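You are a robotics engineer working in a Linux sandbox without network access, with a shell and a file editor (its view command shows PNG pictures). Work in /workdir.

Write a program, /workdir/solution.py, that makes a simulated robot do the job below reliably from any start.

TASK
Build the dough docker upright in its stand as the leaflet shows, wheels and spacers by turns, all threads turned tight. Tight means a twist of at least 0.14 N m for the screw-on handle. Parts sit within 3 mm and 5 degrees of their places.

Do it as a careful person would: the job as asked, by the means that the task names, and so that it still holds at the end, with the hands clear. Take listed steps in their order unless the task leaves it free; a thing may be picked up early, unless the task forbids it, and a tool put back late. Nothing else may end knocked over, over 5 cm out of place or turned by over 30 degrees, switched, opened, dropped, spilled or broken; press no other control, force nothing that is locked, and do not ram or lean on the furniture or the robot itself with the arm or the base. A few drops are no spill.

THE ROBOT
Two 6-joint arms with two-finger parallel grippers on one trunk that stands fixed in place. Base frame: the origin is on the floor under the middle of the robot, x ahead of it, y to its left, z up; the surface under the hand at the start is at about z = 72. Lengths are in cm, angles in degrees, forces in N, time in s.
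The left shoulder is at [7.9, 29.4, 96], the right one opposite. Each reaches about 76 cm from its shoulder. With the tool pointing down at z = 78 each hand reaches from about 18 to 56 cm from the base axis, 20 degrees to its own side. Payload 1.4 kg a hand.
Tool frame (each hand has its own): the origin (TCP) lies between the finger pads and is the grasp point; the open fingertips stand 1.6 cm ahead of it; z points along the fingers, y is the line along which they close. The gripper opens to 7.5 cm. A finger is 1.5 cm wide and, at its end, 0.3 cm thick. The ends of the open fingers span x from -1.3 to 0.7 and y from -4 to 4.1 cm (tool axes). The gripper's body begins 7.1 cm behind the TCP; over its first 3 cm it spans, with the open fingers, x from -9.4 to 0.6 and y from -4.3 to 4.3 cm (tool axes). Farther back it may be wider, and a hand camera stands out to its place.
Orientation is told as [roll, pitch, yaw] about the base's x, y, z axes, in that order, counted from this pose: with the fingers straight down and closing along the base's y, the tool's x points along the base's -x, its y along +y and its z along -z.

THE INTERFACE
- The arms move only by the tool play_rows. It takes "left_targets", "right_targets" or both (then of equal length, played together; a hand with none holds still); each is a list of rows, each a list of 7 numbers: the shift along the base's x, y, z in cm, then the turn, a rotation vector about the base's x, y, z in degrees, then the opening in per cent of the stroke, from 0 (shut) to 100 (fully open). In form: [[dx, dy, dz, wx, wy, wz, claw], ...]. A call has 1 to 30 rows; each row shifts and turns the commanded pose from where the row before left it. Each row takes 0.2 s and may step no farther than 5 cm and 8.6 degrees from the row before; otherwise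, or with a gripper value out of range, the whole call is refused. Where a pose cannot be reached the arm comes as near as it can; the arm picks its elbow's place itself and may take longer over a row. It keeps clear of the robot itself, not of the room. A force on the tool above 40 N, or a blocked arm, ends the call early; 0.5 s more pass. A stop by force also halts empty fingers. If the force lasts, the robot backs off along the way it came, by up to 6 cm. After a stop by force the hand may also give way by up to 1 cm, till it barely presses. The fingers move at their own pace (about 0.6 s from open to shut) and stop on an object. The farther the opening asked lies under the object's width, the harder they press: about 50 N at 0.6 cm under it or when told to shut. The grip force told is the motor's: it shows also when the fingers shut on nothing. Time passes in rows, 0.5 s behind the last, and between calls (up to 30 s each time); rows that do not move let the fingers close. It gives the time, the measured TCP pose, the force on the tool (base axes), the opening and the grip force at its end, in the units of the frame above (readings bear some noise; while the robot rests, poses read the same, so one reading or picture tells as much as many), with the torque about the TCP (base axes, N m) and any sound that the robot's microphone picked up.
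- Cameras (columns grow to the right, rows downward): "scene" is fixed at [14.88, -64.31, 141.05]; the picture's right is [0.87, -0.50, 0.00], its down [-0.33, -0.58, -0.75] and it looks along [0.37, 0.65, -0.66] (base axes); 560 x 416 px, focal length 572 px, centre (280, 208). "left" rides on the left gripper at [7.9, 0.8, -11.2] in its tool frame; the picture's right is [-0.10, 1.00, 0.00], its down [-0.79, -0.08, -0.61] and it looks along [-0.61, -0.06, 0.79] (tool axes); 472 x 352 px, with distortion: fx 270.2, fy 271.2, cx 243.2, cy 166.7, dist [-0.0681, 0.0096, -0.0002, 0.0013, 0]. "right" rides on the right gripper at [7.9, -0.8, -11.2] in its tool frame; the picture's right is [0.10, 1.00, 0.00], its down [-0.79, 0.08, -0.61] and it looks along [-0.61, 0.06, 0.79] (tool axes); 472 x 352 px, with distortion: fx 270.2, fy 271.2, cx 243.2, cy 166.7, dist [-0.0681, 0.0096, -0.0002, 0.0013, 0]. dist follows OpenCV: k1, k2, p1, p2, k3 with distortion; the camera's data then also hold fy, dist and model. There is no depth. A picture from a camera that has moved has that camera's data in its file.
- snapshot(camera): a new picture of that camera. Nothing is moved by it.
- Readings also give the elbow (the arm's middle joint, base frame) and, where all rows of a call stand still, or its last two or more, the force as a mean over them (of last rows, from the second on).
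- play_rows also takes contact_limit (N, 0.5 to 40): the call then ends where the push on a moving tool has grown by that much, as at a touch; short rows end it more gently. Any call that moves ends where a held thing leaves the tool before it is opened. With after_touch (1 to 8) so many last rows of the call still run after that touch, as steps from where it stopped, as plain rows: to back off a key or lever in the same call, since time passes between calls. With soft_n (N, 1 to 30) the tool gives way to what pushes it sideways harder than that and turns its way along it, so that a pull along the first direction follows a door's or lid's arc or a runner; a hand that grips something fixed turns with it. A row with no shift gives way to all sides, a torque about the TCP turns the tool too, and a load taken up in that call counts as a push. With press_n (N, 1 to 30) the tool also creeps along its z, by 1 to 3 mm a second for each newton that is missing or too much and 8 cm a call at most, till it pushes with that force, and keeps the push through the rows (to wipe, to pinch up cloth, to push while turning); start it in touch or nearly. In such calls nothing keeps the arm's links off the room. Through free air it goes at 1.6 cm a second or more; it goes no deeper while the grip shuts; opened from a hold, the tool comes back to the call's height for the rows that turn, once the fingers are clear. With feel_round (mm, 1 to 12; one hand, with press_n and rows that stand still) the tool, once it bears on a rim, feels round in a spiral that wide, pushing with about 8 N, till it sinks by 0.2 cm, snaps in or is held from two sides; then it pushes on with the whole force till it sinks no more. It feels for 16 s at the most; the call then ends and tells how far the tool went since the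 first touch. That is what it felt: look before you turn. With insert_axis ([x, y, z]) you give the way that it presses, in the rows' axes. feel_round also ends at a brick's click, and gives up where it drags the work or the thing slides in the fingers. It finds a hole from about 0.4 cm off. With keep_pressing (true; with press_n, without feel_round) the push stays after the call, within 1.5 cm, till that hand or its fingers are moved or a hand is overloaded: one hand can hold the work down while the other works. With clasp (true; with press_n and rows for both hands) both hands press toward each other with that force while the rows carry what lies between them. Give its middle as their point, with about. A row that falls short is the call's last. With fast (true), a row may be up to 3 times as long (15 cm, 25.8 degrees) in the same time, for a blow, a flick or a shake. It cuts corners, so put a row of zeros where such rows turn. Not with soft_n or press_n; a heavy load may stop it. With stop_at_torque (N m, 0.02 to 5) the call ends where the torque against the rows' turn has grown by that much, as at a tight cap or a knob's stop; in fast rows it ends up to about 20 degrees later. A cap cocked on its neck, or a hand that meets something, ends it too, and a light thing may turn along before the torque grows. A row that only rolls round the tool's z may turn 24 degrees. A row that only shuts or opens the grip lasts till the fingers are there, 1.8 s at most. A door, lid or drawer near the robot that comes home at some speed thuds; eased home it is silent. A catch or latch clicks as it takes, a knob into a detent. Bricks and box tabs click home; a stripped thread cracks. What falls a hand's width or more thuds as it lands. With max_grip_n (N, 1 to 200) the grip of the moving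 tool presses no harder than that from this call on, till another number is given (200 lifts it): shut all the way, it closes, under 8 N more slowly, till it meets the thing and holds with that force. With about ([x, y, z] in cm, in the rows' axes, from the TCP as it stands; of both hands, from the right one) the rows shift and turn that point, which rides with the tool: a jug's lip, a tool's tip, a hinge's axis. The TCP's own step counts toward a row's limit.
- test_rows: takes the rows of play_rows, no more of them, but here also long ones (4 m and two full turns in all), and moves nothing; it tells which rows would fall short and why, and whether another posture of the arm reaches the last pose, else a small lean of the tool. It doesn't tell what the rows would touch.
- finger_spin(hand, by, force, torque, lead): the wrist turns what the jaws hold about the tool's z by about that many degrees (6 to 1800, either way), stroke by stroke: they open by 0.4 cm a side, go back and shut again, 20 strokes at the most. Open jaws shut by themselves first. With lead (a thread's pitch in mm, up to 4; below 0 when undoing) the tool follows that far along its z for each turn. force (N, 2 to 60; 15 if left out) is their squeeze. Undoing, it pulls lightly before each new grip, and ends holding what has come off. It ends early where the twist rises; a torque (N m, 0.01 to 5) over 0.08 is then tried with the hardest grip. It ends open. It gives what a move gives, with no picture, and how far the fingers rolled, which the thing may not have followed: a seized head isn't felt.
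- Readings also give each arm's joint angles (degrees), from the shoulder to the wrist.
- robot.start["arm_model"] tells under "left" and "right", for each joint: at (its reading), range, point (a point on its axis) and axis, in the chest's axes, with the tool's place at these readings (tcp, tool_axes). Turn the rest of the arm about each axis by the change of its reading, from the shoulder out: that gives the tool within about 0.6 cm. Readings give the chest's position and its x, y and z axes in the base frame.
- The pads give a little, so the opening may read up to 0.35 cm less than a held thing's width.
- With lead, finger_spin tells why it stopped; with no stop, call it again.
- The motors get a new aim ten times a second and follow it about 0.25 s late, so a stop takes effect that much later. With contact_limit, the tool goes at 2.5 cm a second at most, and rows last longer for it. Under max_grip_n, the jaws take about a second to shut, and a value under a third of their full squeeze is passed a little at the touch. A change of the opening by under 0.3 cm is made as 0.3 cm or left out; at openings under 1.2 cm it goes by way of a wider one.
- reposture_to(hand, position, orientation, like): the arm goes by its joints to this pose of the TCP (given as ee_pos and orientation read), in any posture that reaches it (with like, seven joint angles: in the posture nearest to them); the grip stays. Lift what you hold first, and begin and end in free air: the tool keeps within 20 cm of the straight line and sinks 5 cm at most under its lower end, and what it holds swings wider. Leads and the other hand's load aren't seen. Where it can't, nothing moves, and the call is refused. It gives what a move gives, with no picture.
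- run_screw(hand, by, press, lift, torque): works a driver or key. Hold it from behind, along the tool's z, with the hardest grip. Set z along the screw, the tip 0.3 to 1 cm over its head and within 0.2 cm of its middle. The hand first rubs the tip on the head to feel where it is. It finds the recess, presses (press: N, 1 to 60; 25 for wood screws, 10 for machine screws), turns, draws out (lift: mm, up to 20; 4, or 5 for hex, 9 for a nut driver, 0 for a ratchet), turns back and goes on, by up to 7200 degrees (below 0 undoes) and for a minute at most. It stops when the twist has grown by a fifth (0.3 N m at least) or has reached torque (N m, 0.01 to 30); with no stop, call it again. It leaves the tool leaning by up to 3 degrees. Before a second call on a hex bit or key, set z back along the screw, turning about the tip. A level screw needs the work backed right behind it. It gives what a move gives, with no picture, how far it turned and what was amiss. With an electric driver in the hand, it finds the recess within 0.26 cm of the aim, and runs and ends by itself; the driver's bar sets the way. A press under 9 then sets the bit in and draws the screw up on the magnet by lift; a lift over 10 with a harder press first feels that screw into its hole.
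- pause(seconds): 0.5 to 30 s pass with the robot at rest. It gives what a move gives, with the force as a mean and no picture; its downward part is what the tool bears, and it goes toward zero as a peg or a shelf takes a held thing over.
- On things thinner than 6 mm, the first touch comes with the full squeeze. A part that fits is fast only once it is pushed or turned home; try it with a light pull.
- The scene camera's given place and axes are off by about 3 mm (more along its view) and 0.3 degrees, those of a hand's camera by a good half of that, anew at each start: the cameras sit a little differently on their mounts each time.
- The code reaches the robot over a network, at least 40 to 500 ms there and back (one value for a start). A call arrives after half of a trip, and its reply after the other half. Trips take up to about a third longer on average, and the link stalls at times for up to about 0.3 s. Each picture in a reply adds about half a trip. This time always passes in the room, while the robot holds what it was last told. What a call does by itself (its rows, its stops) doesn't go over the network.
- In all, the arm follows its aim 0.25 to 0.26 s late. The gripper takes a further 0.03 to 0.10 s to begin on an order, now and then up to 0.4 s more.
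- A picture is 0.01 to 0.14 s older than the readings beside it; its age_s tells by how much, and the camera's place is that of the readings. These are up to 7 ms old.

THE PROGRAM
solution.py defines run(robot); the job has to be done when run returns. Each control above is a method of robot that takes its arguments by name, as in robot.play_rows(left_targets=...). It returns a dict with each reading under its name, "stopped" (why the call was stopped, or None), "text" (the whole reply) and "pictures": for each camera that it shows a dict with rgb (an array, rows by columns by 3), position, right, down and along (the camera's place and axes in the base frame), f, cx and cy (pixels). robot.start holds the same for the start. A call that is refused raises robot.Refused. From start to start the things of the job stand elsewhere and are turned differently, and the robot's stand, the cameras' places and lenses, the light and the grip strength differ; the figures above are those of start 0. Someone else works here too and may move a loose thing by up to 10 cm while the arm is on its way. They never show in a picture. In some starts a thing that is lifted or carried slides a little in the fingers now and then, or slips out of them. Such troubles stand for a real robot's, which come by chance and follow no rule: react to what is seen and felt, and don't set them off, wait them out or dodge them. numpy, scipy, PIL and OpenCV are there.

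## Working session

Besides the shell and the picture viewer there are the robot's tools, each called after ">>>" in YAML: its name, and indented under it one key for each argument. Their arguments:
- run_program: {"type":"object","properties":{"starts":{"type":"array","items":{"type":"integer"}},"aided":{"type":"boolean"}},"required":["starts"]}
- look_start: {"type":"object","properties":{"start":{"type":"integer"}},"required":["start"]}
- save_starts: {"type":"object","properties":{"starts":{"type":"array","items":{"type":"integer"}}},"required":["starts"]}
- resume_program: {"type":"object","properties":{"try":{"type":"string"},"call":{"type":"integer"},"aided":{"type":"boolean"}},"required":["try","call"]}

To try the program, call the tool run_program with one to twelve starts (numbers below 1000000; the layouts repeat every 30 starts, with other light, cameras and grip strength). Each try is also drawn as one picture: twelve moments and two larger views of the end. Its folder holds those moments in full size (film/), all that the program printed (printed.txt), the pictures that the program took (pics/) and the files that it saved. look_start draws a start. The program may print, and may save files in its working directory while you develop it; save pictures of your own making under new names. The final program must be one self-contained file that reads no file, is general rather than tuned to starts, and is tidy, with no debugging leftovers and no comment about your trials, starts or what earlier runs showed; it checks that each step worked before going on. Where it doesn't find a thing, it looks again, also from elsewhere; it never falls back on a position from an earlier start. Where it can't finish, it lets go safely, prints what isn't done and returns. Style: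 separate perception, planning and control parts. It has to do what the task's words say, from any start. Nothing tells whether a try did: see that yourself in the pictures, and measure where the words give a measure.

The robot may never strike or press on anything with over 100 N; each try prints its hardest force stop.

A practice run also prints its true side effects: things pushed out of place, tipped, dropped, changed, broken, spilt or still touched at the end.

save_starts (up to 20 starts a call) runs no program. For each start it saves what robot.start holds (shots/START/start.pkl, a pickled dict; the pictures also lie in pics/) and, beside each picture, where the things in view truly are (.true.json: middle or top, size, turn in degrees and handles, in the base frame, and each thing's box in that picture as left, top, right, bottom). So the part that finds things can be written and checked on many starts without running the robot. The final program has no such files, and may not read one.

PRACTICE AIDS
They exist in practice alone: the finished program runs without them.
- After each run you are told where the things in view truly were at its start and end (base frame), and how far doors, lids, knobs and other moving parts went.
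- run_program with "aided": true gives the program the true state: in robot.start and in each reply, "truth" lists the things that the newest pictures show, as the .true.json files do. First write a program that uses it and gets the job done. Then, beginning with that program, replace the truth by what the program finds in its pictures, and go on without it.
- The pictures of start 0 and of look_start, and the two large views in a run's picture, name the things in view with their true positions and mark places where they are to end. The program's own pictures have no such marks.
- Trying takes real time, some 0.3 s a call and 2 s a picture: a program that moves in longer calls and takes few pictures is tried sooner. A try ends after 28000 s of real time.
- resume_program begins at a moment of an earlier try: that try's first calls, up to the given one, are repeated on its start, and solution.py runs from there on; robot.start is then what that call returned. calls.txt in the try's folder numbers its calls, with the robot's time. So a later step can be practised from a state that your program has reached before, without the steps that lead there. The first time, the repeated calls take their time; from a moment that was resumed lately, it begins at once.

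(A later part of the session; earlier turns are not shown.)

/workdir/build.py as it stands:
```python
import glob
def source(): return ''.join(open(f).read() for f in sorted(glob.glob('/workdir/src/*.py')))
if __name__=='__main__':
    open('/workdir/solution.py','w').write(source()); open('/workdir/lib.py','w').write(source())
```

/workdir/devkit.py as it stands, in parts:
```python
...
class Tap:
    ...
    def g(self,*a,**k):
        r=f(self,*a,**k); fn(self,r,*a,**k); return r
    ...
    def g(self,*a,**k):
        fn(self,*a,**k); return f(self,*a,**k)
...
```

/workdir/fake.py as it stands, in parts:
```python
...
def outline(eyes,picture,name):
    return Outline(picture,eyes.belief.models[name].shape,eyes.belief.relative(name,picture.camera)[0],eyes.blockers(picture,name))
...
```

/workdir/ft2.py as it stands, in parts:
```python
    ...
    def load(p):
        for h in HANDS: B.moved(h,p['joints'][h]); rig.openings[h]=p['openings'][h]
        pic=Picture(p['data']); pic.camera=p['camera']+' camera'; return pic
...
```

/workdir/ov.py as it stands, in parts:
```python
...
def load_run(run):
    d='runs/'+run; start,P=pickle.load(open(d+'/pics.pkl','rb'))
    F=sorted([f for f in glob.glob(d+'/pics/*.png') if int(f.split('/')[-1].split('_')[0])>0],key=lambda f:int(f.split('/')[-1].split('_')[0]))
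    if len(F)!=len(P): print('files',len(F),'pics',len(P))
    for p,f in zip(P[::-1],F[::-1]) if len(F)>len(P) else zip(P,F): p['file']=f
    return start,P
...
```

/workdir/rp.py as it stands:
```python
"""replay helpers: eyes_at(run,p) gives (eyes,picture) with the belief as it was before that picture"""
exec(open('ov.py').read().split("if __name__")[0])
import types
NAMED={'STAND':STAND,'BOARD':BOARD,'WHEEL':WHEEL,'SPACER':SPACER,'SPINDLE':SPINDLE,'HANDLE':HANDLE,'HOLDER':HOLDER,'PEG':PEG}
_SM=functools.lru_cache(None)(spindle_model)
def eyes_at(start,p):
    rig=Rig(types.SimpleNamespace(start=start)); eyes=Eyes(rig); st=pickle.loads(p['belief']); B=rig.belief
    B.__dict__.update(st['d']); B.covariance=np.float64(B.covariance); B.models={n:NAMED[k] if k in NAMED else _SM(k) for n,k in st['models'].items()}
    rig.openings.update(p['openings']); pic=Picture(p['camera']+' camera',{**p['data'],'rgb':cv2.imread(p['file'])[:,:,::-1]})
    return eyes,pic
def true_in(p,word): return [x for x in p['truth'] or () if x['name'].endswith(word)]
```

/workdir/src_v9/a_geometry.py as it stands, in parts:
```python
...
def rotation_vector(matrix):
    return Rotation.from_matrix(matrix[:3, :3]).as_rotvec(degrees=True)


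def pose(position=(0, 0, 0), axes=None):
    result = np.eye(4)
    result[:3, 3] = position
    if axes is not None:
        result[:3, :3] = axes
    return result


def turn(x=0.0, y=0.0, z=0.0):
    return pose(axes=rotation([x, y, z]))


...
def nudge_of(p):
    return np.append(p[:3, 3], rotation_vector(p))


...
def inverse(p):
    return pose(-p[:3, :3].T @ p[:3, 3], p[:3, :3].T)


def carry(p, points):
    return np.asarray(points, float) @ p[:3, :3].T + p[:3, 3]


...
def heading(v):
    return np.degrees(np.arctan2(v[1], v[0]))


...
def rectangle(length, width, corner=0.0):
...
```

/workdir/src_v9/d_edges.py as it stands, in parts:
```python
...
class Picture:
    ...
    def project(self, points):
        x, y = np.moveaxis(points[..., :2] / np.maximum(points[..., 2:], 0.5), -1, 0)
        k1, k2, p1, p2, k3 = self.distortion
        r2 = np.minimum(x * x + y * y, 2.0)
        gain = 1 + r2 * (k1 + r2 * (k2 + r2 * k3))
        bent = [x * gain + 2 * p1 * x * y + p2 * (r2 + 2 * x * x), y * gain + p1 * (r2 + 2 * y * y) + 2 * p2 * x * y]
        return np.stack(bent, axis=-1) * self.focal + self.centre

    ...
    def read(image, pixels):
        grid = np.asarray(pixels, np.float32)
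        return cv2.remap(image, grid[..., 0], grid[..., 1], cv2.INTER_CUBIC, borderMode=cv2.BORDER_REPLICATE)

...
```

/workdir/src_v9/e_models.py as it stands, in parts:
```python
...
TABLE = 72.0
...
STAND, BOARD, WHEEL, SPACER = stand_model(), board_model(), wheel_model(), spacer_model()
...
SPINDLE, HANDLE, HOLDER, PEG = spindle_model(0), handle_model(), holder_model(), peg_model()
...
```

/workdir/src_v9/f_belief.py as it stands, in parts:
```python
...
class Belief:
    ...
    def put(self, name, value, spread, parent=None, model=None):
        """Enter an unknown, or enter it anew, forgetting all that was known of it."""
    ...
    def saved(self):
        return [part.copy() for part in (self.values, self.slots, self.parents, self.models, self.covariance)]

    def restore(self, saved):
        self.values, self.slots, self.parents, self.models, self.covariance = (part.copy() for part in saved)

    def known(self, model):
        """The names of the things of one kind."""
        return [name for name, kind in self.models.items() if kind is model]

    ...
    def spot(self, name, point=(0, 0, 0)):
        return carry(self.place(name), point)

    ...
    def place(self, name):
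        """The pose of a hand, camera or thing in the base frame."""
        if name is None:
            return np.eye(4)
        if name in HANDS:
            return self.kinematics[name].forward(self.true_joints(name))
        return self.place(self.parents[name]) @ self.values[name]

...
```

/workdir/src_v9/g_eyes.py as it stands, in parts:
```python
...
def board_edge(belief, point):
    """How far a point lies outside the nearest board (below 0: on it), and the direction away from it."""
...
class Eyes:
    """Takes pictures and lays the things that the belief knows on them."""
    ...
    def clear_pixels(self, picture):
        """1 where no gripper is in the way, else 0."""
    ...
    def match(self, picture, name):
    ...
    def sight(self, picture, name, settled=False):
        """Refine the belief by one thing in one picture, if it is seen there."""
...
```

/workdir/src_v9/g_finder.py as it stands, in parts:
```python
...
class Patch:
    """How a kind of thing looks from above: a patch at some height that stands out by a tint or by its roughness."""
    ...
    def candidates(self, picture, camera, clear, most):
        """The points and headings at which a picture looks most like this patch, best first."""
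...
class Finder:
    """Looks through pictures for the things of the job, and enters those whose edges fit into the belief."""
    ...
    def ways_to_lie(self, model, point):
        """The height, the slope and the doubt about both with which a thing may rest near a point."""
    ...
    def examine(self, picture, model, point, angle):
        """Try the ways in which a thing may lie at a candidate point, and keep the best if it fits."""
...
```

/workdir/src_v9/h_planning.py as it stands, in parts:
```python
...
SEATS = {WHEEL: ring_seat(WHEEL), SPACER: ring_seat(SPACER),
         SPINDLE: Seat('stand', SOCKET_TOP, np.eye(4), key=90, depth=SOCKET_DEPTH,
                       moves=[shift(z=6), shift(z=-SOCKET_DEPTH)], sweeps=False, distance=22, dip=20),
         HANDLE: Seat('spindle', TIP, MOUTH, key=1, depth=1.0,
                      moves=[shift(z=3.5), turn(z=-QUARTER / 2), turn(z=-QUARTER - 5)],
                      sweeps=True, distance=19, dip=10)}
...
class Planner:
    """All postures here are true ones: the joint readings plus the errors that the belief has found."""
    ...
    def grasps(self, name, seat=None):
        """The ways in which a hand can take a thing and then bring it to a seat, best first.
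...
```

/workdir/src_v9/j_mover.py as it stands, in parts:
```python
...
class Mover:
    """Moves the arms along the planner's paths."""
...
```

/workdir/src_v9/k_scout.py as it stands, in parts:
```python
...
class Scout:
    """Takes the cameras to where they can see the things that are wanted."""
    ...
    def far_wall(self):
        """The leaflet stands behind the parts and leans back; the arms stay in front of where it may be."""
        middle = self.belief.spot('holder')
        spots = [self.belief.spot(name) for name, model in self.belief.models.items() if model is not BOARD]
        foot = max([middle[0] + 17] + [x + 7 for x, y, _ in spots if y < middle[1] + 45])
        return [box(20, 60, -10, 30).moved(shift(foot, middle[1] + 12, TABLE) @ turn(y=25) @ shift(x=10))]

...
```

```bash
cd /workdir && python3 build.py && cat > h3.py <<'E'
exec(open('rp.py').read())
run='033_start319'; start,P=load_run(run)
for n in (480,483,489,493,495,505):
    p=next(p for p in P if p['n']==n); print(n,[(x['centre'],x['yaw'],x['tilt']) for x in true_in(p,'handle')])
p=next(p for p in P if p['n']==493)
eyes,pic=eyes_at(start,p); rig=eyes.rig; B=rig.belief; F=Finder(eyes); Pl=Planner(B,rig.openings); M=Mover(rig,Pl); S=Scout(M,F); Pl.keep_out=S.far_wall()
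print(eyes.sight(pic,'handle')); H=B.place('handle'); print(H); print([ (n,B.spot(n),heading(B.place(n)[:3,0])) for n in B.known(BOARD)], board_edge(B,H[:3,3]))
for seat in (SEATS[HANDLE],None):
    print(len(Pl.grasps('handle',seat)))
    mh=model_holds
    roll=np.degrees(np.arctan2(H[2,1],H[2,2])); print('roll',roll)
    def model_holds(m,s):
        h,c=mh(m,s); return turn(x=-roll)@h,c
    print([(g.hand,round(g.cost,1)) for g in Pl.grasps('handle',seat)[:8]])
    model_holds=mh
for n in (495,505):
    p=next(p for p in P if p['n']==n); eyes,pic=eyes_at(start,p); B=eyes.belief
    for nm in ['stand']+B.known(BOARD): eyes.sight(pic,nm)
    b=B.saved(); B.put('handle',H,[.8,.8,.4,6,6,6],None,HANDLE); m=eyes.match(pic,'handle'); print(n,m.score,m.support,m.outline.length,m.outline.share,m.nudge); B.restore(b)
    F=Finder(eyes); print([(h,np.round(rotation_vector(pose([0,0,0],s))),d) for h,s,d in F.ways_to_lie(HANDLE,H[:3,3])])
E
python3 h3.py
```

```text
480 [([50.9, -13.0, 74.2], 122.0, 90)]
483 [([52.6, -12.4, 74.2], 62.0, 90)]
489 [([55.4, -11.5, 73.9], 21.0, 94)]
493 [([55.3, -11.6, 73.8], 17.0, 95)]
495 [([55.3, -11.6, 73.8], 17.0, 95)]
505 [([55.3, -11.6, 73.8], 17.0, 95)]
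Sighting(seen=np.True_, gone=False, moved=False)
[[ -0.48  -0.8    0.37  57.05]
 [  0.87  -0.47   0.12 -11.15]
 [  0.08   0.38   0.92  74.09]
 [  0.     0.     0.     1.  ]]
[('board 0', array([40.56, 32.3 , 71.98]), np.float64(-179.76181851898158)), ('board 1', array([ 40.1 , -23.06,  71.98]), np.float64(3.532588857221518))] (np.float64(1.6515545249341272), array([1.  , 0.06, 0.  ]))
0
roll 22.30237922490272
[('right', np.float64(3.2)), ('right', np.float64(3.7)), ('right', np.float64(3.9)), ('right', np.float64(4.0)), ('right', np.float64(4.2)), ('right', np.float64(4.4)), ('right', np.float64(4.5)), ('right', np.float64(4.6))]
0
roll 22.30237922490272
[('right', np.float64(1.5)), ('right', np.float64(1.6)), ('right', np.float64(2.1)), ('right', np.float64(2.2)), ('right', np.float64(2.3)), ('right', np.float64(2.3)), ('right', np.float64(2.3)), ('right', np.float64(2.4))]
495 0.8434250916285331 0.8450664263210905 199.97164341883862 0.9999999999628754 [-0.05  0.   -0.22 -0.62  0.77 -1.75]
[(73.2, array([0., 0., 0.]), [0.04, 0.3]), (73.9, array([-1., 12.,  0.]), [0.3, 8]), (73.9, array([-2., 25.,  0.]), [0.3, 8]), (73.9, array([-3., 42.,  0.]), [0.3, 8])]
505 0.767186276818615 0.7680825541034586 124.30979628842107 0.9999999999630627 [ 0.01  0.32 -0.08  0.8   0.1  -0.95]
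[(73.2, array([0., 0., 0.]), [0.04, 0.3]), (73.9, array([-1., 12.,  0.]), [0.3, 8]), (73.9, array([-2., 25.,  0.]), [0.3, 8]), (73.9, array([-3., 42.,  0.]), [0.3, 8])]
```

```bash
cd /workdir && cat >> h3.py <<'E'
print('-----')
for n in (495,505):
    p=next(p for p in P if p['n']==n); eyes,pic=eyes_at(start,p); B=eyes.belief; F=Finder(eyes)
    for nm in ['stand']+B.known(BOARD): eyes.sight(pic,nm)
    view=pic,B.place(pic.camera),eyes.clear_pixels(pic)
    cs=F.PATCHES[HANDLE].candidates(*view,4); print(n,cs)
    mt=Eyes.match
    def match(self,picture,name):
        pl=B.place(name); m=mt(self,picture,name); print('   ',pl[:3,3],round(heading(pl[:3,0])),'%.2f %.2f'%(m.score,m.support),m.nudge,nudge_of(inverse(pl)@H)); return m
    Eyes.match=match
    for pt,a in cs:
        if abs(pt[0]-57)<2: F.examine(pic,HANDLE,pt,a)
    Eyes.match=mt
E
python3 h3.py | sed -n '/-----/,$p'; python3 ov.py 033_start319 495 505 >/dev/null
```

```text
-----
495 [(array([45. ,  8. , 74.6]), np.float64(70.0)), (array([ 70.75, -32.  ,  74.6 ]), np.float64(160.0)), (array([42.75, -8.75, 74.6 ]), np.float64(0.0)), (array([ 57.  , -10.25,  74.6 ]), np.float64(30.0))]
    [58.29 -9.53 73.2 ] 30 0.29 0.32 [  0.98  -0.37   0.04  -0.05   0.01 -12.19] [-1.89 -0.78  0.89 21.03 13.84 88.33]
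    [ 57.08 -10.23  73.2 ] -150 0.27 0.31 [-2.01 -0.08 -0.01 -0.04 -0.11 -5.76] [  0.49   0.78   0.89  13.86 -21.07 -89.09]
    [57.8  -9.79 73.77] 31 0.41 0.43 [ 0.57  0.05 -0.04 -3.15 10.6  -3.86] [-1.37 -0.78  0.14  8.46  9.5  88.69]
    [ 56.61 -10.49  74.03] -149 0.29 0.32 [-1.56 -0.14 -0.41  0.73 -9.18 -3.76] [ -0.03   0.78   0.14   9.55  -8.5  -90.65]
    [57.75 -9.79 73.64] 32 0.45 0.57 [ 0.2   0.03 -1.1  -5.74 18.81 -2.76] [-1.4  -0.77  0.08 -5.12  4.76 88.28]
    [ 56.66 -10.49  74.16] -148 0.28 0.32 [  0.37  -0.39   0.7    4.4  -10.38  -4.05] [ -0.     0.77   0.08   4.8    5.16 -91.52]
    [57.65 -9.8  73.48] 37 0.58 0.68 [  0.98  -0.15  -0.79 -10.42   6.33  -5.46] [ -1.41  -0.77  -0.01 -22.78  -1.5   86.51]
    [ 56.76 -10.48  74.32] -143 0.35 0.39 [  1.54   0.04   0.18  12.47 -10.66   2.01] [  0.01   0.77  -0.01  -1.51  23.05 -91.36]
505 [(array([ 71. , -30.5,  74.6]), np.float64(10.0)), (array([31.75, -9.75, 74.6 ]), np.float64(0.0)), (array([ 56.5, -10.5,  74.6]), np.float64(30.0))]
    [58.13 -9.54 73.2 ] 30 0.31 0.35 [ 1.59 -0.18  0.2   0.01 -0.05 -7.65] [-1.75 -0.85  0.89 21.03 13.84 88.33]
    [ 56.92 -10.24  73.2 ] -150 0.27 0.28 [-0.84 -0.23 -0.01  0.   -0.03 -2.75] [  0.35   0.85   0.89  13.86 -21.07 -89.09]
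    [57.4  -9.97 73.77] 31 0.43 0.44 [ 0.03  0.13 -0.02 -4.48  9.38 -2.16] [-0.95 -0.82  0.22  8.45  9.51 88.69]
    [ 56.22 -10.67  74.03] -149 0.29 0.35 [  1.04  -0.22   1.2    1.23 -13.7   -4.54] [ -0.45   0.82   0.22   9.56  -8.49 -90.65]
    [57.36 -9.97 73.64] 32 0.61 0.65 [ 2.39  0.09 -0.96 -4.04 11.28 -0.92] [-1.   -0.8   0.25 -5.13  4.78 88.28]
    [ 56.26 -10.66  74.16] -148 0.47 0.49 [ -0.2   -0.18   0.01   4.91 -11.98  -6.71] [ -0.4    0.8    0.25   4.82   5.17 -91.52]
    [57.25 -9.98 73.48] 37 0.62 0.64 [-3.84  0.47  0.06 -9.35 -0.6  -2.  ] [ -1.07  -0.76   0.27 -22.79  -1.46  86.5 ]
    [ 56.36 -10.66  74.32] -143 0.44 0.48 [ 7.   -0.92  0.14 11.49 -1.01 -4.2 ] [ -0.33   0.76   0.27  -1.48  23.06 -91.36]
```

View /workdir/v/a.png

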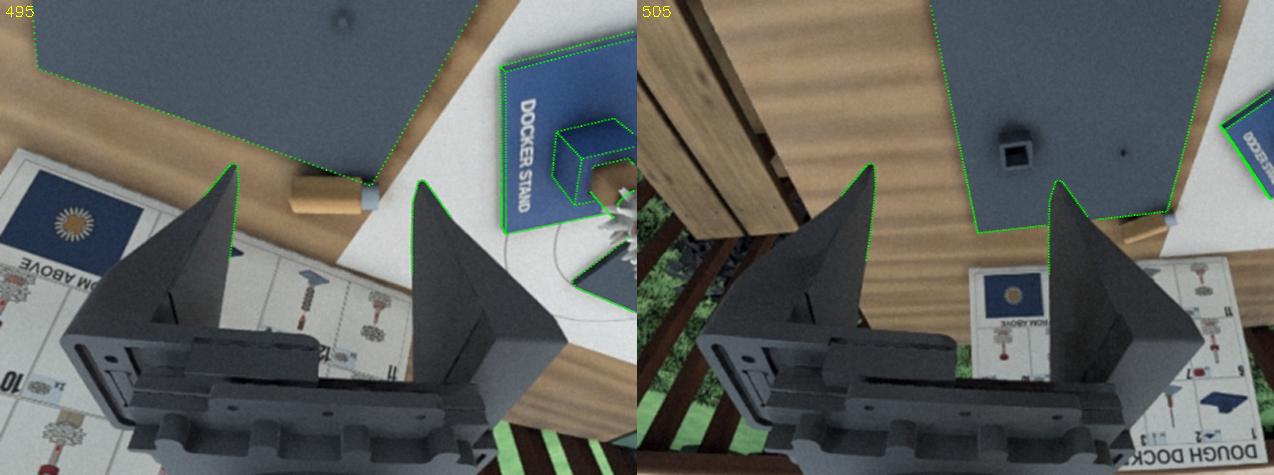

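```bash
cd /workdir && cat > mv.py <<'E'
import pickle,glob,numpy as np,re
for d in sorted(glob.glob('runs/0[23]*')):
    try: start,P=pickle.load(open(d+'/pics.pkl','rb'))
    except Exception as e: continue
    if d.startswith('runs/033'): continue
    last={}
    if not any(p.get('truth') for p in P): continue
    ev=[]
    for p in P:
        for x in p.get('truth') or ():
            n=x['name']; c=np.array(x['centre'])
            if n in last and last[n][0][2]<75.2 and c[2]<75.2 and np.linalg.norm((c-last[n][0])[:2])>1.5: ev.append((n,last[n][1],p['n'],last[n][0].tolist(),c.tolist(),x['tilt']))
            last[n]=(c,p['n'])
    print(d[5:],*['\n     %s'%(e,) for e in ev[:4]])
E
python3 mv.py | awk '/^0/{h=$0; n++; next} {if(h){print h; h=""}; print} END{print n" aided runs"}' | cut -c1-150
```

```text
021_start1 
     ('spiked wheel', 7, 7, [40.0, 23.8, 73.9], [43.9, 35.7, 73.9], 0) 
     ('red spacer', 7, 7, [58.2, -31.2, 73.5], [35.5, -10.9, 73.5], 0) 
     ('spiked wheel', 7, 7, [43.9, 35.7, 73.9], [62.6, 36.9, 73.9], 0) 
     ('red spacer', 7, 7, [35.5, -10.9, 73.5], [35.8, -23.5, 73.5], 0)
021_start14 
     ('spiked wheel', 7, 7, [26.9, 14.4, 73.5], [25.5, 29.9, 73.9], 0) 
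     ('red spacer', 7, 7, [45.1, -39.0, 73.5], [22.2, -16.6, 73.5], 0) 
     ('spiked wheel', 7, 7, [25.5, 29.9, 73.9], [52.5, 39.5, 73.6], 22) 
     ('red spacer', 7, 7, [22.2, -16.6, 73.5], [26.5, -28.5, 73.5], 0)
021_start3 
     ('spiked wheel', 7, 7, [28.9, 14.2, 73.5], [27.3, 29.8, 73.9], 0) 
     ('red spacer', 7, 7, [40.7, -36.7, 73.5], [28.7, -20.8, 73.5], 0) 
     ('spiked wheel', 7, 7, [27.3, 29.8, 73.9], [48.4, 33.4, 73.9], 0) 
     ('spiked wheel', 7, 7, [48.4, 33.4, 73.9], [40.5, 31.3, 73.9], 0)
021_start6 
     ('spiked wheel', 7, 7, [25.4, 8.7, 73.9], [28.5, 17.6, 73.9], 0) 
     ('spiked wheel', 7, 7, [28.5, 17.6, 73.9], [46.2, 26.1, 73.9], 0) 
     ('red spacer', 7, 7, [21.1, -32.6, 73.5], [25.2, -38.6, 73.5], 0) 
     ('spiked wheel', 7, 7, [46.2, 26.1, 73.9], [37.6, 21.3, 73.9], 0)
022_start1 
     ('spiked wheel', 7, 7, [40.0, 23.8, 73.9], [43.9, 35.7, 73.9], 0) 
     ('red spacer', 7, 7, [58.2, -31.2, 73.5], [35.5, -10.9, 73.5], 0) 
     ('spiked wheel', 7, 7, [43.9, 35.7, 73.9], [62.6, 36.9, 73.9], 0) 
     ('red spacer', 7, 7, [35.5, -10.9, 73.5], [35.8, -23.5, 73.5], 0)
022_start32 
     ('spiked wheel', 7, 7, [35.2, 25.0, 73.9], [27.5, 35.3, 73.9], 0) 
     ('red spacer', 7, 7, [47.5, -29.2, 73.5], [25.0, -12.3, 73.5], 0) 
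     ('spiked wheel', 7, 7, [27.5, 35.3, 73.9], [49.2, 42.9, 73.9], 0) 
     ('red spacer', 7, 7, [25.0, -12.3, 73.5], [31.1, -18.6, 73.5], 0)
022_start35 
     ('spiked wheel', 7, 7, [28.9, 22.7, 73.9], [28.5, 35.9, 73.9], 0) 
     ('red spacer', 7, 7, [48.1, -33.8, 73.5], [33.3, -12.5, 73.5], 0) 
     ('spiked wheel', 7, 7, [28.5, 35.9, 73.9], [48.4, 39.6, 73.9], 0) 
     ('red spacer', 7, 7, [33.3, -12.5, 73.5], [31.4, -25.1, 73.5], 0)
022_start37 
     ('spiked wheel', 7, 7, [28.2, 16.2, 73.9], [33.0, 34.4, 73.9], 0) 
     ('red spacer', 7, 7, [40.1, -38.4, 73.5], [26.1, -17.0, 73.5], 0) 
     ('spiked wheel', 7, 7, [33.0, 34.4, 73.9], [51.6, 35.2, 73.9], 0) 
     ('red spacer', 7, 7, [26.1, -17.0, 73.5], [22.2, -26.0, 73.5], 0)
022_start40 
     ('spiked wheel', 7, 7, [24.9, 15.6, 73.9], [26.4, 26.9, 73.9], 0) 
     ('red spacer', 7, 7, [43.0, -45.2, 73.5], [28.8, -28.4, 73.5], 0) 
     ('spiked wheel', 7, 7, [26.4, 26.9, 73.9], [51.7, 30.2, 73.5], 20) 
     ('red spacer', 7, 7, [28.8, -28.4, 73.5], [23.5, -31.7, 73.5], 0)
022_start6 
     ('spiked wheel', 7, 7, [25.4, 8.7, 73.9], [28.5, 17.6, 73.9], 0) 
     ('spiked wheel', 7, 7, [28.5, 17.6, 73.9], [46.2, 26.1, 73.9], 0) 
     ('red spacer', 7, 7, [21.1, -32.6, 73.5], [25.2, -38.6, 73.5], 0) 
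     ('spiked wheel', 7, 7, [46.2, 26.1, 73.9], [37.6, 21.3, 73.9], 0)
023_start35 
     ('spiked wheel', 7, 7, [28.9, 22.7, 73.9], [28.5, 35.9, 73.9], 0) 
     ('red spacer', 7, 7, [48.1, -33.8, 73.5], [33.3, -12.5, 73.5], 0) 
     ('spiked wheel', 7, 7, [28.5, 35.9, 73.9], [48.4, 39.6, 73.9], 0) 
     ('red spacer', 7, 7, [33.3, -12.5, 73.5], [31.4, -25.1, 73.5], 0)
023_start36 
     ('spiked wheel', 7, 7, [25.4, 8.7, 73.9], [28.5, 17.6, 73.9], 0) 
     ('red spacer', 7, 7, [47.9, -48.0, 73.5], [21.1, -32.6, 73.5], 0) 
     ('spiked wheel', 7, 7, [28.5, 17.6, 73.9], [46.2, 26.1, 73.9], 0) 
     ('red spacer', 7, 7, [21.1, -32.6, 73.5], [25.2, -38.6, 73.5], 0)
023_start37 
     ('spiked wheel', 7, 7, [28.2, 16.2, 73.9], [33.0, 34.4, 73.9], 0) 
     ('red spacer', 7, 7, [40.1, -38.4, 73.5], [26.1, -17.0, 73.5], 0) 
     ('spiked wheel', 7, 7, [33.0, 34.4, 73.9], [51.6, 35.2, 73.9], 0) 
     ('red spacer', 7, 7, [26.1, -17.0, 73.5], [22.2, -26.0, 73.5], 0)
023_start43 
     ('spiked wheel', 7, 7, [29.8, 20.2, 73.9], [27.3, 30.5, 73.9], 0) 
     ('red spacer', 7, 7, [41.0, -37.1, 73.5], [24.1, -24.1, 73.5], 0) 
     ('spiked wheel', 7, 7, [27.3, 30.5, 73.9], [49.2, 37.0, 73.9], 0) 
     ('red spacer', 7, 7, [24.1, -24.1, 73.5], [27.9, -33.3, 73.5], 0)
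024_start35 
     ('spiked wheel', 7, 7, [28.9, 22.7, 73.9], [28.5, 35.9, 73.9], 0) 
     ('red spacer', 7, 7, [48.1, -33.8, 73.5], [33.3, -12.5, 73.5], 0) 
     ('spiked wheel', 7, 7, [28.5, 35.9, 73.9], [48.4, 39.6, 73.9], 0) 
     ('red spacer', 7, 7, [33.3, -12.5, 73.5], [31.4, -25.1, 73.5], 0)
024_start36 
     ('spiked wheel', 7, 7, [25.4, 8.7, 73.9], [28.5, 17.6, 73.9], 0) 
     ('red spacer', 7, 7, [47.9, -48.0, 73.5], [21.1, -32.6, 73.5], 0) 
     ('spiked wheel', 7, 7, [28.5, 17.6, 73.9], [46.2, 26.1, 73.9], 0) 
     ('red spacer', 7, 7, [21.1, -32.6, 73.5], [25.2, -38.6, 73.5], 0)
024_start37 
     ('spiked wheel', 7, 7, [28.2, 16.2, 73.9], [33.0, 34.4, 73.9], 0) 
     ('red spacer', 7, 7, [40.1, -38.4, 73.5], [26.1, -17.0, 73.5], 0) 
     ('spiked wheel', 7, 7, [33.0, 34.4, 73.9], [51.6, 35.2, 73.9], 0) 
     ('red spacer', 7, 7, [26.1, -17.0, 73.5], [22.2, -26.0, 73.5], 0)
024_start43 
     ('spiked wheel', 7, 7, [29.8, 20.2, 73.9], [27.3, 30.5, 73.9], 0) 
     ('red spacer', 7, 7, [41.0, -37.1, 73.5], [24.1, -24.1, 73.5], 0) 
     ('spiked wheel', 7, 7, [27.3, 30.5, 73.9], [49.2, 37.0, 73.9], 0) 
     ('red spacer', 7, 7, [24.1, -24.1, 73.5], [27.9, -33.3, 73.5], 0)
025_start63 
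     ('spiked wheel', 7, 7, [28.9, 14.2, 73.5], [27.3, 29.8, 73.9], 0) 
     ('red spacer', 7, 7, [40.7, -36.7, 73.5], [28.7, -20.8, 73.5], 0) 
     ('spiked wheel', 7, 7, [27.3, 29.8, 73.9], [48.4, 33.4, 73.9], 0) 
     ('red spacer', 7, 7, [28.7, -20.8, 73.5], [21.1, -27.4, 73.5], 0)
025_start64 
     ('spiked wheel', 7, 7, [40.9, 4.9, 73.9], [37.1, 19.9, 73.9], 0) 
     ('red spacer', 7, 7, [51.4, -49.9, 73.5], [31.2, -31.8, 73.5], 0) 
     ('spiked wheel', 7, 7, [37.1, 19.9, 73.9], [56.7, 28.9, 73.9], 0) 
     ('red spacer', 7, 7, [31.2, -31.8, 73.5], [28.7, -40.7, 73.5], 0)
025_start68 
     ('spiked wheel', 7, 7, [29.0, 14.5, 73.6], [26.1, 35.7, 73.9], 0) 
     ('red spacer', 7, 7, [44.0, -38.2, 73.5], [21.1, -18.6, 73.5], 0) 
     ('spiked wheel', 7, 7, [26.1, 35.7, 73.9], [49.3, 37.7, 73.9], 0) 
     ('red spacer', 7, 7, [21.1, -18.6, 73.5], [34.6, -29.7, 73.5], 0)
025_start70 
     ('spiked wheel', 7, 7, [24.9, 15.6, 73.9], [26.4, 26.9, 73.9], 0) 
     ('red spacer', 7, 7, [43.0, -45.2, 73.5], [28.8, -28.4, 73.5], 0) 
     ('spiked wheel', 7, 7, [26.4, 26.9, 73.9], [51.7, 30.2, 73.5], 20) 
     ('red spacer', 7, 7, [28.8, -28.4, 73.5], [23.5, -31.7, 73.5], 0)
025_start75 
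     ('spiked wheel', 7, 7, [30.0, 9.1, 73.5], [25.6, 27.7, 73.9], 0) 
     ('red spacer', 7, 7, [46.3, -42.2, 73.5], [31.8, -20.3, 73.5], 0) 
     ('spiked wheel', 7, 7, [25.6, 27.7, 73.9], [45.8, 32.9, 73.9], 0) 
     ('red spacer', 7, 7, [31.8, -20.3, 73.5], [20.8, -29.1, 73.5], 0)
025_start80 
     ('spiked wheel', 7, 7, [37.1, 9.1, 73.5], [38.5, 28.2, 73.9], 0) 
     ('red spacer', 7, 7, [50.0, -40.2, 73.5], [37.2, -21.4, 73.5], 0) 
     ('spiked wheel', 7, 7, [38.5, 28.2, 73.9], [62.4, 29.9, 73.6], 22) 
     ('red spacer', 7, 7, [37.2, -21.4, 73.5], [32.0, -32.6, 73.5], 0)
025_start84 
     ('spiked wheel', 7, 7, [35.5, 9.2, 73.5], [35.9, 21.9, 73.9], 0) 
     ('red spacer', 7, 7, [53.4, -42.8, 73.5], [37.7, -22.4, 73.5], 0) 
     ('spiked wheel', 7, 7, [35.9, 21.9, 73.9], [53.0, 29.2, 73.9], 0) 
     ('red spacer', 7, 7, [37.7, -22.4, 73.5], [35.4, -31.3, 73.5], 0)
025_start87 
     ('spiked wheel', 7, 7, [28.5, 14.6, 73.9], [31.1, 23.6, 73.9], 0) 
     ('red spacer', 7, 7, [43.0, -43.3, 73.5], [29.0, -22.5, 73.1], 45) 
     ('spiked wheel', 7, 7, [31.1, 23.6, 73.9], [51.5, 30.9, 73.9], 0) 
     ('red spacer', 7, 7, [29.0, -22.5, 73.1], [35.5, -35.9, 73.5], 0)
027_start104 
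     ('spiked wheel', 6, 6, [26.9, 14.4, 73.5], [25.5, 29.9, 73.9], 0) 
     ('red spacer', 6, 6, [45.1, -39.0, 73.5], [22.2, -16.6, 73.5], 0) 
     ('spiked wheel', 6, 6, [25.5, 29.9, 73.9], [52.5, 39.5, 73.6], 22) 
     ('red spacer', 6, 6, [22.2, -16.6, 73.5], [26.5, -28.5, 73.5], 0)
027_start105 
     ('spiked wheel', 6, 6, [30.0, 9.1, 73.5], [25.6, 27.7, 73.9], 0) 
     ('red spacer', 6, 6, [46.3, -42.2, 73.5], [31.8, -20.3, 73.5], 0) 
     ('spiked wheel', 6, 6, [25.6, 27.7, 73.9], [45.8, 32.9, 73.9], 0) 
     ('red spacer', 6, 6, [31.8, -20.3, 73.5], [20.8, -29.1, 73.5], 0)
027_start111 
     ('spiked wheel', 6, 6, [32.6, 24.5, 73.9], [29.4, 37.8, 73.9], 0) 
     ('red spacer', 6, 6, [49.1, -28.0, 73.5], [28.2, -6.1, 73.5], 0) 
     ('spiked wheel', 6, 6, [29.4, 37.8, 73.9], [52.8, 40.7, 73.5], 19) 
     ('red spacer', 6, 6, [28.2, -6.1, 73.5], [22.4, -14.5, 73.5], 0)
027_start117 
     ('spiked wheel', 6, 6, [28.5, 14.6, 73.9], [31.1, 23.6, 73.9], 0) 
     ('red spacer', 6, 6, [43.0, -43.3, 73.5], [28.9, -22.5, 73.1], 45) 
     ('spiked wheel', 6, 6, [31.1, 23.6, 73.9], [51.5, 30.9, 73.9], 0) 
     ('red spacer', 6, 6, [28.9, -22.5, 73.1], [35.5, -35.9, 73.5], 0)
027_start93 
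     ('spiked wheel', 6, 6, [28.9, 14.2, 73.5], [27.3, 29.8, 73.9], 0) 
     ('red spacer', 6, 6, [40.7, -36.7, 73.5], [28.7, -20.8, 73.5], 0) 
     ('spiked wheel', 6, 6, [27.3, 29.8, 73.9], [48.4, 33.4, 73.9], 0) 
     ('red spacer', 6, 6, [28.7, -20.8, 73.5], [21.1, -27.4, 73.5], 0)
027_start96 
     ('spiked wheel', 6, 6, [25.4, 8.7, 73.9], [28.5, 17.6, 73.9], 0) 
     ('red spacer', 6, 6, [47.9, -48.0, 73.5], [21.1, -32.6, 73.5], 0) 
     ('spiked wheel', 6, 6, [28.5, 17.6, 73.9], [46.2, 26.1, 73.9], 0) 
     ('red spacer', 6, 6, [21.1, -32.6, 73.5], [25.2, -38.6, 73.5], 0)
027_start98 
     ('spiked wheel', 6, 6, [29.0, 14.5, 73.6], [26.1, 35.7, 73.9], 0) 
     ('red spacer', 6, 6, [44.0, -38.2, 73.5], [21.1, -18.6, 73.5], 0) 
     ('spiked wheel', 6, 6, [26.1, 35.7, 73.9], [49.3, 37.7, 73.9], 0) 
     ('red spacer', 6, 6, [21.1, -18.6, 73.5], [34.6, -29.7, 73.5], 0)
027_start99 
     ('spiked wheel', 6, 6, [30.9, 20.9, 73.9], [26.1, 30.1, 73.9], 0) 
     ('red spacer', 6, 6, [48.0, -34.5, 73.5], [31.8, -11.2, 73.5], 0) 
     ('spiked wheel', 6, 6, [26.1, 30.1, 73.9], [48.5, 39.2, 73.9], 0) 
     ('red spacer', 6, 6, [31.8, -11.2, 73.5], [23.2, -27.3, 73.5], 0)
029_start123 
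     ('spiked wheel', 8, 8, [28.9, 14.2, 73.5], [27.3, 29.8, 73.9], 0) 
     ('red spacer', 8, 8, [40.7, -36.7, 73.5], [28.7, -20.8, 73.5], 0) 
     ('spiked wheel', 8, 8, [27.3, 29.8, 73.9], [48.4, 33.4, 73.9], 0) 
     ('red spacer', 8, 8, [28.7, -20.8, 73.5], [21.1, -27.4, 73.5], 0)
029_start126 
     ('spiked wheel', 8, 8, [25.4, 8.7, 73.9], [28.5, 17.6, 73.9], 0) 
     ('red spacer', 8, 8, [47.9, -48.0, 73.5], [21.1, -32.6, 73.5], 0) 
     ('spiked wheel', 8, 8, [28.5, 17.6, 73.9], [46.2, 26.1, 73.9], 0) 
     ('red spacer', 8, 8, [21.1, -32.6, 73.5], [25.2, -38.6, 73.5], 0)
029_start128 
     ('spiked wheel', 8, 8, [29.0, 14.5, 73.6], [26.1, 35.7, 73.9], 0) 
     ('red spacer', 8, 8, [44.0, -38.2, 73.5], [21.1, -18.6, 73.5], 0) 
     ('spiked wheel', 8, 8, [26.1, 35.7, 73.9], [49.3, 37.7, 73.9], 0) 
     ('red spacer', 8, 8, [21.1, -18.6, 73.5], [34.6, -29.7, 73.5], 0)
029_start129 
     ('spiked wheel', 8, 8, [30.9, 20.9, 73.9], [26.1, 30.1, 73.9], 0) 
     ('red spacer', 8, 8, [48.0, -34.5, 73.5], [31.8, -11.2, 73.5], 0) 
     ('spiked wheel', 8, 8, [26.1, 30.1, 73.9], [48.5, 39.2, 73.9], 0) 
     ('spiked wheel', 8, 8, [48.5, 39.2, 73.9], [42.0, 28.4, 73.9], 0)
029_start134 
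     ('spiked wheel', 8, 8, [26.9, 14.4, 73.5], [25.5, 29.9, 73.9], 0) 
     ('red spacer', 8, 8, [45.1, -39.0, 73.5], [22.2, -16.6, 73.5], 0) 
     ('spiked wheel', 8, 8, [25.5, 29.9, 73.9], [52.5, 39.5, 73.6], 22) 
     ('red spacer', 8, 8, [22.2, -16.6, 73.5], [26.5, -28.5, 73.5], 0)
029_start135 
     ('spiked wheel', 8, 8, [30.0, 9.1, 73.5], [25.6, 27.7, 73.9], 0) 
     ('red spacer', 8, 8, [46.3, -42.2, 73.5], [31.8, -20.3, 73.5], 0) 
     ('spiked wheel', 8, 8, [25.6, 27.7, 73.9], [45.8, 32.9, 73.9], 0) 
     ('red spacer', 8, 8, [31.8, -20.3, 73.5], [20.8, -29.1, 73.5], 0)
029_start140 
     ('spiked wheel', 8, 8, [37.1, 9.1, 73.5], [38.5, 28.2, 73.9], 0) 
     ('red spacer', 8, 8, [50.0, -40.2, 73.5], [37.2, -21.5, 73.5], 0) 
     ('spiked wheel', 8, 8, [38.5, 28.2, 73.9], [62.4, 29.9, 73.6], 22) 
     ('red spacer', 8, 8, [37.2, -21.5, 73.5], [32.0, -32.6, 73.5], 0)
029_start147 
     ('spiked wheel', 8, 8, [28.5, 14.6, 73.9], [31.1, 23.6, 73.9], 0) 
     ('red spacer', 8, 8, [43.0, -43.3, 73.5], [28.9, -22.5, 73.1], 45) 
     ('spiked wheel', 8, 8, [31.1, 23.6, 73.9], [51.5, 30.9, 73.9], 0) 
     ('red spacer', 8, 8, [28.9, -22.5, 73.1], [35.5, -35.9, 73.5], 0)
030_start151 
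     ('spiked wheel', 8, 8, [40.0, 23.8, 73.9], [43.9, 35.7, 73.9], 0) 
     ('red spacer', 8, 8, [58.2, -31.2, 73.5], [35.5, -10.9, 73.5], 0) 
     ('spiked wheel', 8, 8, [43.9, 35.7, 73.9], [62.6, 36.9, 73.9], 0) 
     ('red spacer', 8, 8, [35.5, -10.9, 73.5], [35.8, -23.5, 73.5], 0)
030_start158 
     ('spiked wheel', 8, 8, [29.0, 14.5, 73.6], [26.1, 35.7, 73.9], 0) 
     ('red spacer', 8, 8, [44.0, -38.2, 73.5], [21.1, -18.6, 73.5], 0) 
     ('spiked wheel', 8, 8, [26.1, 35.7, 73.9], [49.3, 37.7, 73.9], 0) 
     ('red spacer', 8, 8, [21.1, -18.6, 73.5], [34.6, -29.7, 73.5], 0)
030_start161 
     ('spiked wheel', 8, 8, [29.5, 25.9, 73.9], [28.5, 40.9, 73.9], 0) 
     ('red spacer', 8, 8, [45.1, -29.3, 73.5], [25.6, -6.9, 73.5], 0) 
     ('spiked wheel', 8, 8, [28.5, 40.9, 73.9], [50.0, 45.5, 73.9], 0) 
     ('red spacer', 8, 8, [25.6, -6.9, 73.5], [26.8, -18.6, 73.5], 0)
030_start162 
     ('spiked wheel', 8, 8, [25.8, 23.9, 73.9], [30.3, 32.5, 73.9], 0) 
     ('red spacer', 8, 8, [49.6, -34.5, 73.5], [27.4, -22.3, 73.5], 0) 
     ('spiked wheel', 8, 8, [30.3, 32.5, 73.9], [48.5, 36.3, 73.9], 0) 
     ('red spacer', 8, 8, [27.4, -22.3, 73.5], [29.6, -26.3, 73.5], 0)
030_start166 
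     ('spiked wheel', 8, 8, [24.8, 10.2, 73.9], [27.3, 21.5, 73.9], 0) 
     ('red spacer', 8, 8, [47.5, -41.7, 73.5], [21.8, -25.3, 73.5], 0) 
     ('spiked wheel', 8, 8, [27.3, 21.5, 73.9], [50.2, 31.8, 73.5], 19) 
     ('red spacer', 8, 8, [21.8, -25.3, 73.5], [24.6, -31.3, 73.5], 0)
030_start167 
     ('spiked wheel', 8, 8, [33.8, 20.6, 73.9], [27.2, 30.5, 73.9], 0) 
     ('red spacer', 8, 8, [47.1, -34.3, 73.5], [28.7, -13.8, 73.5], 0) 
     ('spiked wheel', 8, 8, [27.2, 30.5, 73.9], [49.3, 39.9, 73.9], 0) 
     ('red spacer', 8, 8, [28.7, -13.8, 73.5], [21.8, -22.9, 73.5], 0)
030_start168 
     ('spiked wheel', 8, 8, [24.1, 18.5, 73.9], [27.6, 29.0, 73.9], 0) 
     ('red spacer', 8, 8, [43.1, -41.7, 73.5], [21.9, -25.7, 73.5], 0) 
     ('spiked wheel', 8, 8, [27.6, 29.0, 73.9], [47.0, 32.5, 73.9], 0) 
     ('red spacer', 8, 8, [21.9, -25.7, 73.5], [27.1, -28.8, 73.5], 0)
030_start170 
     ('spiked wheel', 8, 8, [37.1, 9.1, 73.5], [38.5, 28.2, 73.9], 0) 
     ('red spacer', 8, 8, [50.0, -40.2, 73.5], [37.2, -21.5, 73.5], 0) 
     ('spiked wheel', 8, 8, [38.5, 28.2, 73.9], [62.4, 29.9, 73.6], 22) 
     ('red spacer', 8, 8, [37.2, -21.5, 73.5], [32.0, -32.6, 73.5], 0)
030_start172 
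     ('spiked wheel', 8, 8, [29.0, 18.3, 73.9], [28.0, 34.6, 73.9], 0) 
     ('red spacer', 8, 8, [47.5, -31.4, 73.5], [31.3, -19.5, 73.5], 0) 
     ('spiked wheel', 8, 8, [28.0, 34.6, 73.9], [47.0, 37.5, 73.9], 0) 
     ('red spacer', 8, 8, [31.3, -19.5, 73.5], [30.4, -25.5, 73.5], 0)
030_start175 
     ('spiked wheel', 8, 8, [28.1, 19.7, 73.5], [28.2, 35.5, 73.9], 0) 
     ('red spacer', 8, 8, [51.8, -33.9, 73.5], [35.8, -12.8, 73.5], 0) 
     ('spiked wheel', 8, 8, [28.2, 35.5, 73.9], [56.2, 37.8, 73.6], 21) 
     ('red spacer', 8, 8, [35.8, -12.8, 73.5], [28.3, -29.1, 73.5], 0)
030_start178 
     ('spiked wheel', 8, 8, [30.2, 20.3, 73.9], [28.6, 34.2, 73.9], 0) 
     ('red spacer', 8, 8, [45.1, -37.0, 73.5], [33.6, -16.5, 73.5], 0) 
     ('spiked wheel', 8, 8, [28.6, 34.2, 73.9], [50.4, 37.4, 73.9], 0) 
     ('red spacer', 8, 8, [33.6, -16.5, 73.5], [22.8, -26.4, 73.5], 0)
030_start179 
     ('spiked wheel', 8, 8, [42.5, 17.5, 73.9], [35.8, 30.4, 73.9], 0) 
     ('red spacer', 8, 8, [48.9, -38.1, 73.5], [42.7, -16.3, 73.1], 40) 
     ('spiked wheel', 8, 8, [35.8, 30.4, 73.9], [59.6, 35.5, 73.9], 0) 
     ('red spacer', 8, 8, [42.7, -16.3, 73.1], [32.0, -30.4, 73.5], 0)
032_start300 
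     ('spiked wheel', 8, 8, [32.1, 27.2, 73.9], [34.3, 38.2, 73.9], 0) 
     ('red spacer', 8, 8, [51.2, -29.5, 73.5], [27.0, -9.5, 73.5], 0) 
     ('spiked wheel', 8, 8, [34.3, 38.2, 73.9], [54.8, 47.5, 73.9], 0) 
     ('red spacer', 8, 8, [27.0, -9.5, 73.5], [26.1, -16.3, 73.5], 0)
032_start301 
     ('spiked wheel', 8, 8, [40.0, 23.8, 73.9], [43.9, 35.7, 73.9], 0) 
     ('red spacer', 8, 8, [58.2, -31.2, 73.5], [35.5, -10.9, 73.5], 0) 
     ('spiked wheel', 8, 8, [43.9, 35.7, 73.9], [62.6, 36.9, 73.9], 0) 
     ('red spacer', 8, 8, [35.5, -10.9, 73.5], [35.8, -23.5, 73.5], 0)
032_start302 
     ('spiked wheel', 8, 8, [35.2, 25.0, 73.9], [27.5, 35.3, 73.9], 0) 
     ('red spacer', 8, 8, [47.5, -29.2, 73.5], [25.0, -12.3, 73.5], 0) 
     ('spiked wheel', 8, 8, [27.5, 35.3, 73.9], [49.2, 42.9, 73.9], 0) 
     ('red spacer', 8, 8, [25.0, -12.3, 73.5], [31.1, -18.6, 73.5], 0)
032_start305 
     ('spiked wheel', 8, 8, [28.9, 22.7, 73.9], [28.5, 35.9, 73.9], 0) 
     ('red spacer', 8, 8, [48.1, -33.8, 73.5], [33.3, -12.5, 73.5], 0) 
     ('spiked wheel', 8, 8, [28.5, 35.9, 73.9], [48.4, 39.6, 73.9], 0) 
     ('red spacer', 8, 8, [33.3, -12.5, 73.5], [31.4, -25.1, 73.5], 0)
032_start307 
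     ('spiked wheel', 8, 8, [28.2, 16.2, 73.9], [33.0, 34.4, 73.9], 0) 
     ('red spacer', 8, 8, [40.1, -38.4, 73.5], [26.1, -17.0, 73.5], 0) 
     ('spiked wheel', 8, 8, [33.0, 34.4, 73.9], [51.6, 35.2, 73.9], 0) 
     ('spiked wheel', 8, 8, [51.6, 35.2, 73.9], [37.4, 24.7, 73.9], 0)
032_start309 
     ('spiked wheel', 8, 8, [30.9, 20.9, 73.9], [26.1, 30.1, 73.9], 0) 
     ('red spacer', 8, 8, [48.0, -34.5, 73.5], [31.8, -11.2, 73.5], 0) 
     ('spiked wheel', 8, 8, [26.1, 30.1, 73.9], [48.5, 39.2, 73.9], 0) 
     ('red spacer', 8, 8, [31.8, -11.2, 73.5], [23.2, -27.3, 73.5], 0)
032_start310 
     ('spiked wheel', 8, 8, [24.9, 15.6, 73.9], [26.4, 26.9, 73.9], 0) 
     ('red spacer', 8, 8, [43.0, -45.2, 73.5], [28.8, -28.4, 73.5], 0) 
     ('spiked wheel', 8, 8, [26.4, 26.9, 73.9], [51.7, 30.2, 73.5], 20) 
     ('red spacer', 8, 8, [28.8, -28.4, 73.5], [23.5, -31.7, 73.5], 0)
032_start312 
     ('spiked wheel', 8, 8, [25.8, 23.9, 73.9], [30.3, 32.5, 73.9], 0) 
     ('red spacer', 8, 8, [49.6, -34.5, 73.5], [27.4, -22.3, 73.5], 0) 
     ('spiked wheel', 8, 8, [30.3, 32.5, 73.9], [48.5, 36.3, 73.9], 0) 
     ('red spacer', 8, 8, [27.4, -22.3, 73.5], [29.6, -26.3, 73.5], 0)
032_start313 
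     ('spiked wheel', 8, 8, [29.8, 20.2, 73.9], [27.3, 30.5, 73.9], 0) 
     ('red spacer', 8, 8, [41.0, -37.1, 73.5], [24.1, -24.1, 73.5], 0) 
     ('spiked wheel', 8, 8, [27.3, 30.5, 73.9], [49.2, 37.0, 73.9], 0) 
     ('red spacer', 8, 8, [24.1, -24.1, 73.5], [27.9, -33.3, 73.5], 0)
032_start316 
     ('spiked wheel', 8, 8, [24.8, 10.2, 73.9], [27.3, 21.5, 73.9], 0) 
     ('red spacer', 8, 8, [47.5, -41.7, 73.5], [21.8, -25.3, 73.5], 0) 
     ('spiked wheel', 8, 8, [27.3, 21.5, 73.9], [50.2, 31.8, 73.5], 19) 
     ('red spacer', 8, 8, [21.8, -25.3, 73.5], [24.6, -31.3, 73.5], 0)
032_start317 
     ('spiked wheel', 8, 8, [33.8, 20.6, 73.9], [27.2, 30.5, 73.9], 0) 
     ('red spacer', 8, 8, [47.1, -34.3, 73.5], [28.7, -13.8, 73.5], 0) 
     ('spiked wheel', 8, 8, [27.2, 30.5, 73.9], [49.3, 39.9, 73.9], 0) 
     ('red spacer', 8, 8, [28.7, -13.8, 73.5], [21.8, -22.9, 73.5], 0)
032_start318 
     ('spiked wheel', 8, 8, [24.1, 18.5, 73.9], [27.6, 29.0, 73.9], 0) 
     ('red spacer', 8, 8, [43.0, -41.7, 73.5], [21.9, -25.7, 73.5], 0) 
     ('spiked wheel', 8, 8, [27.6, 29.0, 73.9], [47.0, 32.5, 73.9], 0) 
     ('red spacer', 8, 8, [21.9, -25.7, 73.5], [27.1, -28.8, 73.5], 0)
66 aided runs
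```

```bash
cd /workdir && cat > mv.py <<'E'
import pickle,glob,numpy as np
for d in sorted(glob.glob('runs/0[23]*')):
    try: start,P=pickle.load(open(d+'/pics.pkl','rb'))
    except Exception as e: continue
    last=None; ev=[]
    for p in P:
        for x in p.get('truth') or ():
            if not x['name'].endswith('handle'): continue
            c=np.array(x['centre'])
            if last and last[0][2]<74.5 and c[2]<76 and np.linalg.norm((c-last[0])[:2])>1.2: ev.append('%d>%d %s>%s t%d'%(last[1],p['n'],last[0].tolist(),c.tolist(),x['tilt']))
            last=(c,p['n'])
    if ev: print(d[5:],ev[:2])
E
python3 mv.py | cut -c1-170 | head -20
```

```text
022_start37 ['44>46 [36.2, -29.3, 74.2]>[37.7, -25.9, 74.2] t90']
032_start309 ['471>473 [29.0, -15.8, 74.2]>[23.2, -17.0, 74.2] t90']
033_start319 ['480>483 [50.9, -13.0, 74.2]>[52.6, -12.4, 74.2] t90', '483>489 [52.6, -12.4, 74.2]>[55.4, -11.5, 73.9] t94']
```

```bash
cd /workdir && grep -n "def rough" -A8 src/d_edges.py; grep -n "def tinted" -A10 src/d_edges.py; cat > h4.py <<'E'
exec(open('rp.py').read())
run='033_start319'; start,P=load_run(run)
PS={'a':Patch(None,TABLE+2.4,rectangle(8.0,3.2),1.0,0.25,180,18,hole=rectangle(5.5,1.2),least=0.02),
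    'b':Patch(None,TABLE+2.0,rectangle(8.0,3.6),1.5,0.25,180,18,least=0.02)}
for p in P:
    if p['n']<494: continue
    eyes,pic=eyes_at(start,p); B=eyes.belief; F=Finder(eyes)
    if p['camera']=='scene': continue
    for nm in ['stand']+B.known(BOARD): eyes.sight(pic,nm)
    view=pic,B.place(pic.camera),eyes.clear_pixels(pic)
    u,v=pic.project(carry(inverse(view[1]),np.array([57,-11.1,74.])))
    if not(0<u<472 and 0<v<352 and view[2][int(v),int(u)]): continue
    out=[]
    for k,pa in {'y':F.PATCHES[HANDLE],**PS}.items():
        cs=pa.candidates(*view,30); hit=[(i,int(a)) for i,(pt,a) in enumerate(cs) if np.linalg.norm(pt[:2]-[57,-11.1])<3]
        out.append((k,hit[:1]))
    print(p['n'],p['camera'],'dist %.0f'%np.linalg.norm(view[1][:3,3]-[57,-11,74]),out)
    if p['n']>580: break
E
python3 h4.py
```

```text
108:    def rough(self):
109-        """How much edges of different directions crowd round each pixel."""
110-        return np.sqrt(np.abs(cv2.cornerMinEigenVal(np.log(self.rgb.mean(2) + 15), 7))) * 10
111-
112-    def field(self, sector, tint):
113-        """The edge quality everywhere for one of 16 normals, a little widened, less its local mean."""
114-        key = (sector if any(tint) else sector % 8, tint)
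115-        if key not in self.fields:
116-            normal = np.float32([np.cos(sector * np.pi / 8), np.sin(sector * np.pi / 8)])
104:    def tinted(self, material):
105-        """How much each pixel has of a material's tint."""
106-        return np.log(self.rgb + 15) @ np.float32(unit(TINTS[material]))
107-
108-    def rough(self):
109-        """How much edges of different directions crowd round each pixel."""
110-        return np.sqrt(np.abs(cv2.cornerMinEigenVal(np.log(self.rgb.mean(2) + 15), 7))) * 10
111-
112-    def field(self, sector, tint):
113-        """The edge quality everywhere for one of 16 normals, a little widened, less its local mean."""
114-        key = (sector if any(tint) else sector % 8, tint)
495 right dist 31 [('y', [(3, 30)]), ('a', [(4, 90)]), ('b', [(4, 90)])]
498 left dist 31 [('y', [(3, 90)]), ('a', [(3, 90)]), ('b', [])]
505 right dist 58 [('y', [(2, 30)]), ('a', [(0, 90)]), ('b', [(2, 90)])]
508 left dist 61 [('y', [(4, 90)]), ('a', [(2, 110)]), ('b', [])]
510 left dist 68 [('y', []), ('a', []), ('b', [(1, 150)])]
520 right dist 30 [('y', [(0, 80)]), ('a', [(0, 90)]), ('b', [(0, 110)])]
532 right dist 23 [('y', [(0, 30)]), ('a', [(4, 90)]), ('b', [(3, 90)])]
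535 left dist 61 [('y', []), ('a', [(0, 130)]), ('b', [])]
549 left dist 46 [('y', []), ('a', []), ('b', [(6, 60)])]
559 right dist 58 [('y', [(3, 30)]), ('a', [(4, 90)]), ('b', [(3, 20)])]
562 left dist 61 [('y', [(4, 90)]), ('a', [(6, 110)]), ('b', [])]
564 left dist 68 [('y', []), ('a', [(11, 110)]), ('b', [(2, 10)])]
570 right dist 19 [('y', [(0, 120)]), ('a', [(7, 90)]), ('b', [(4, 90)])]
573 right dist 20 [('y', [(1, 110)]), ('a', [(5, 100)]), ('b', [(3, 90)])]
```

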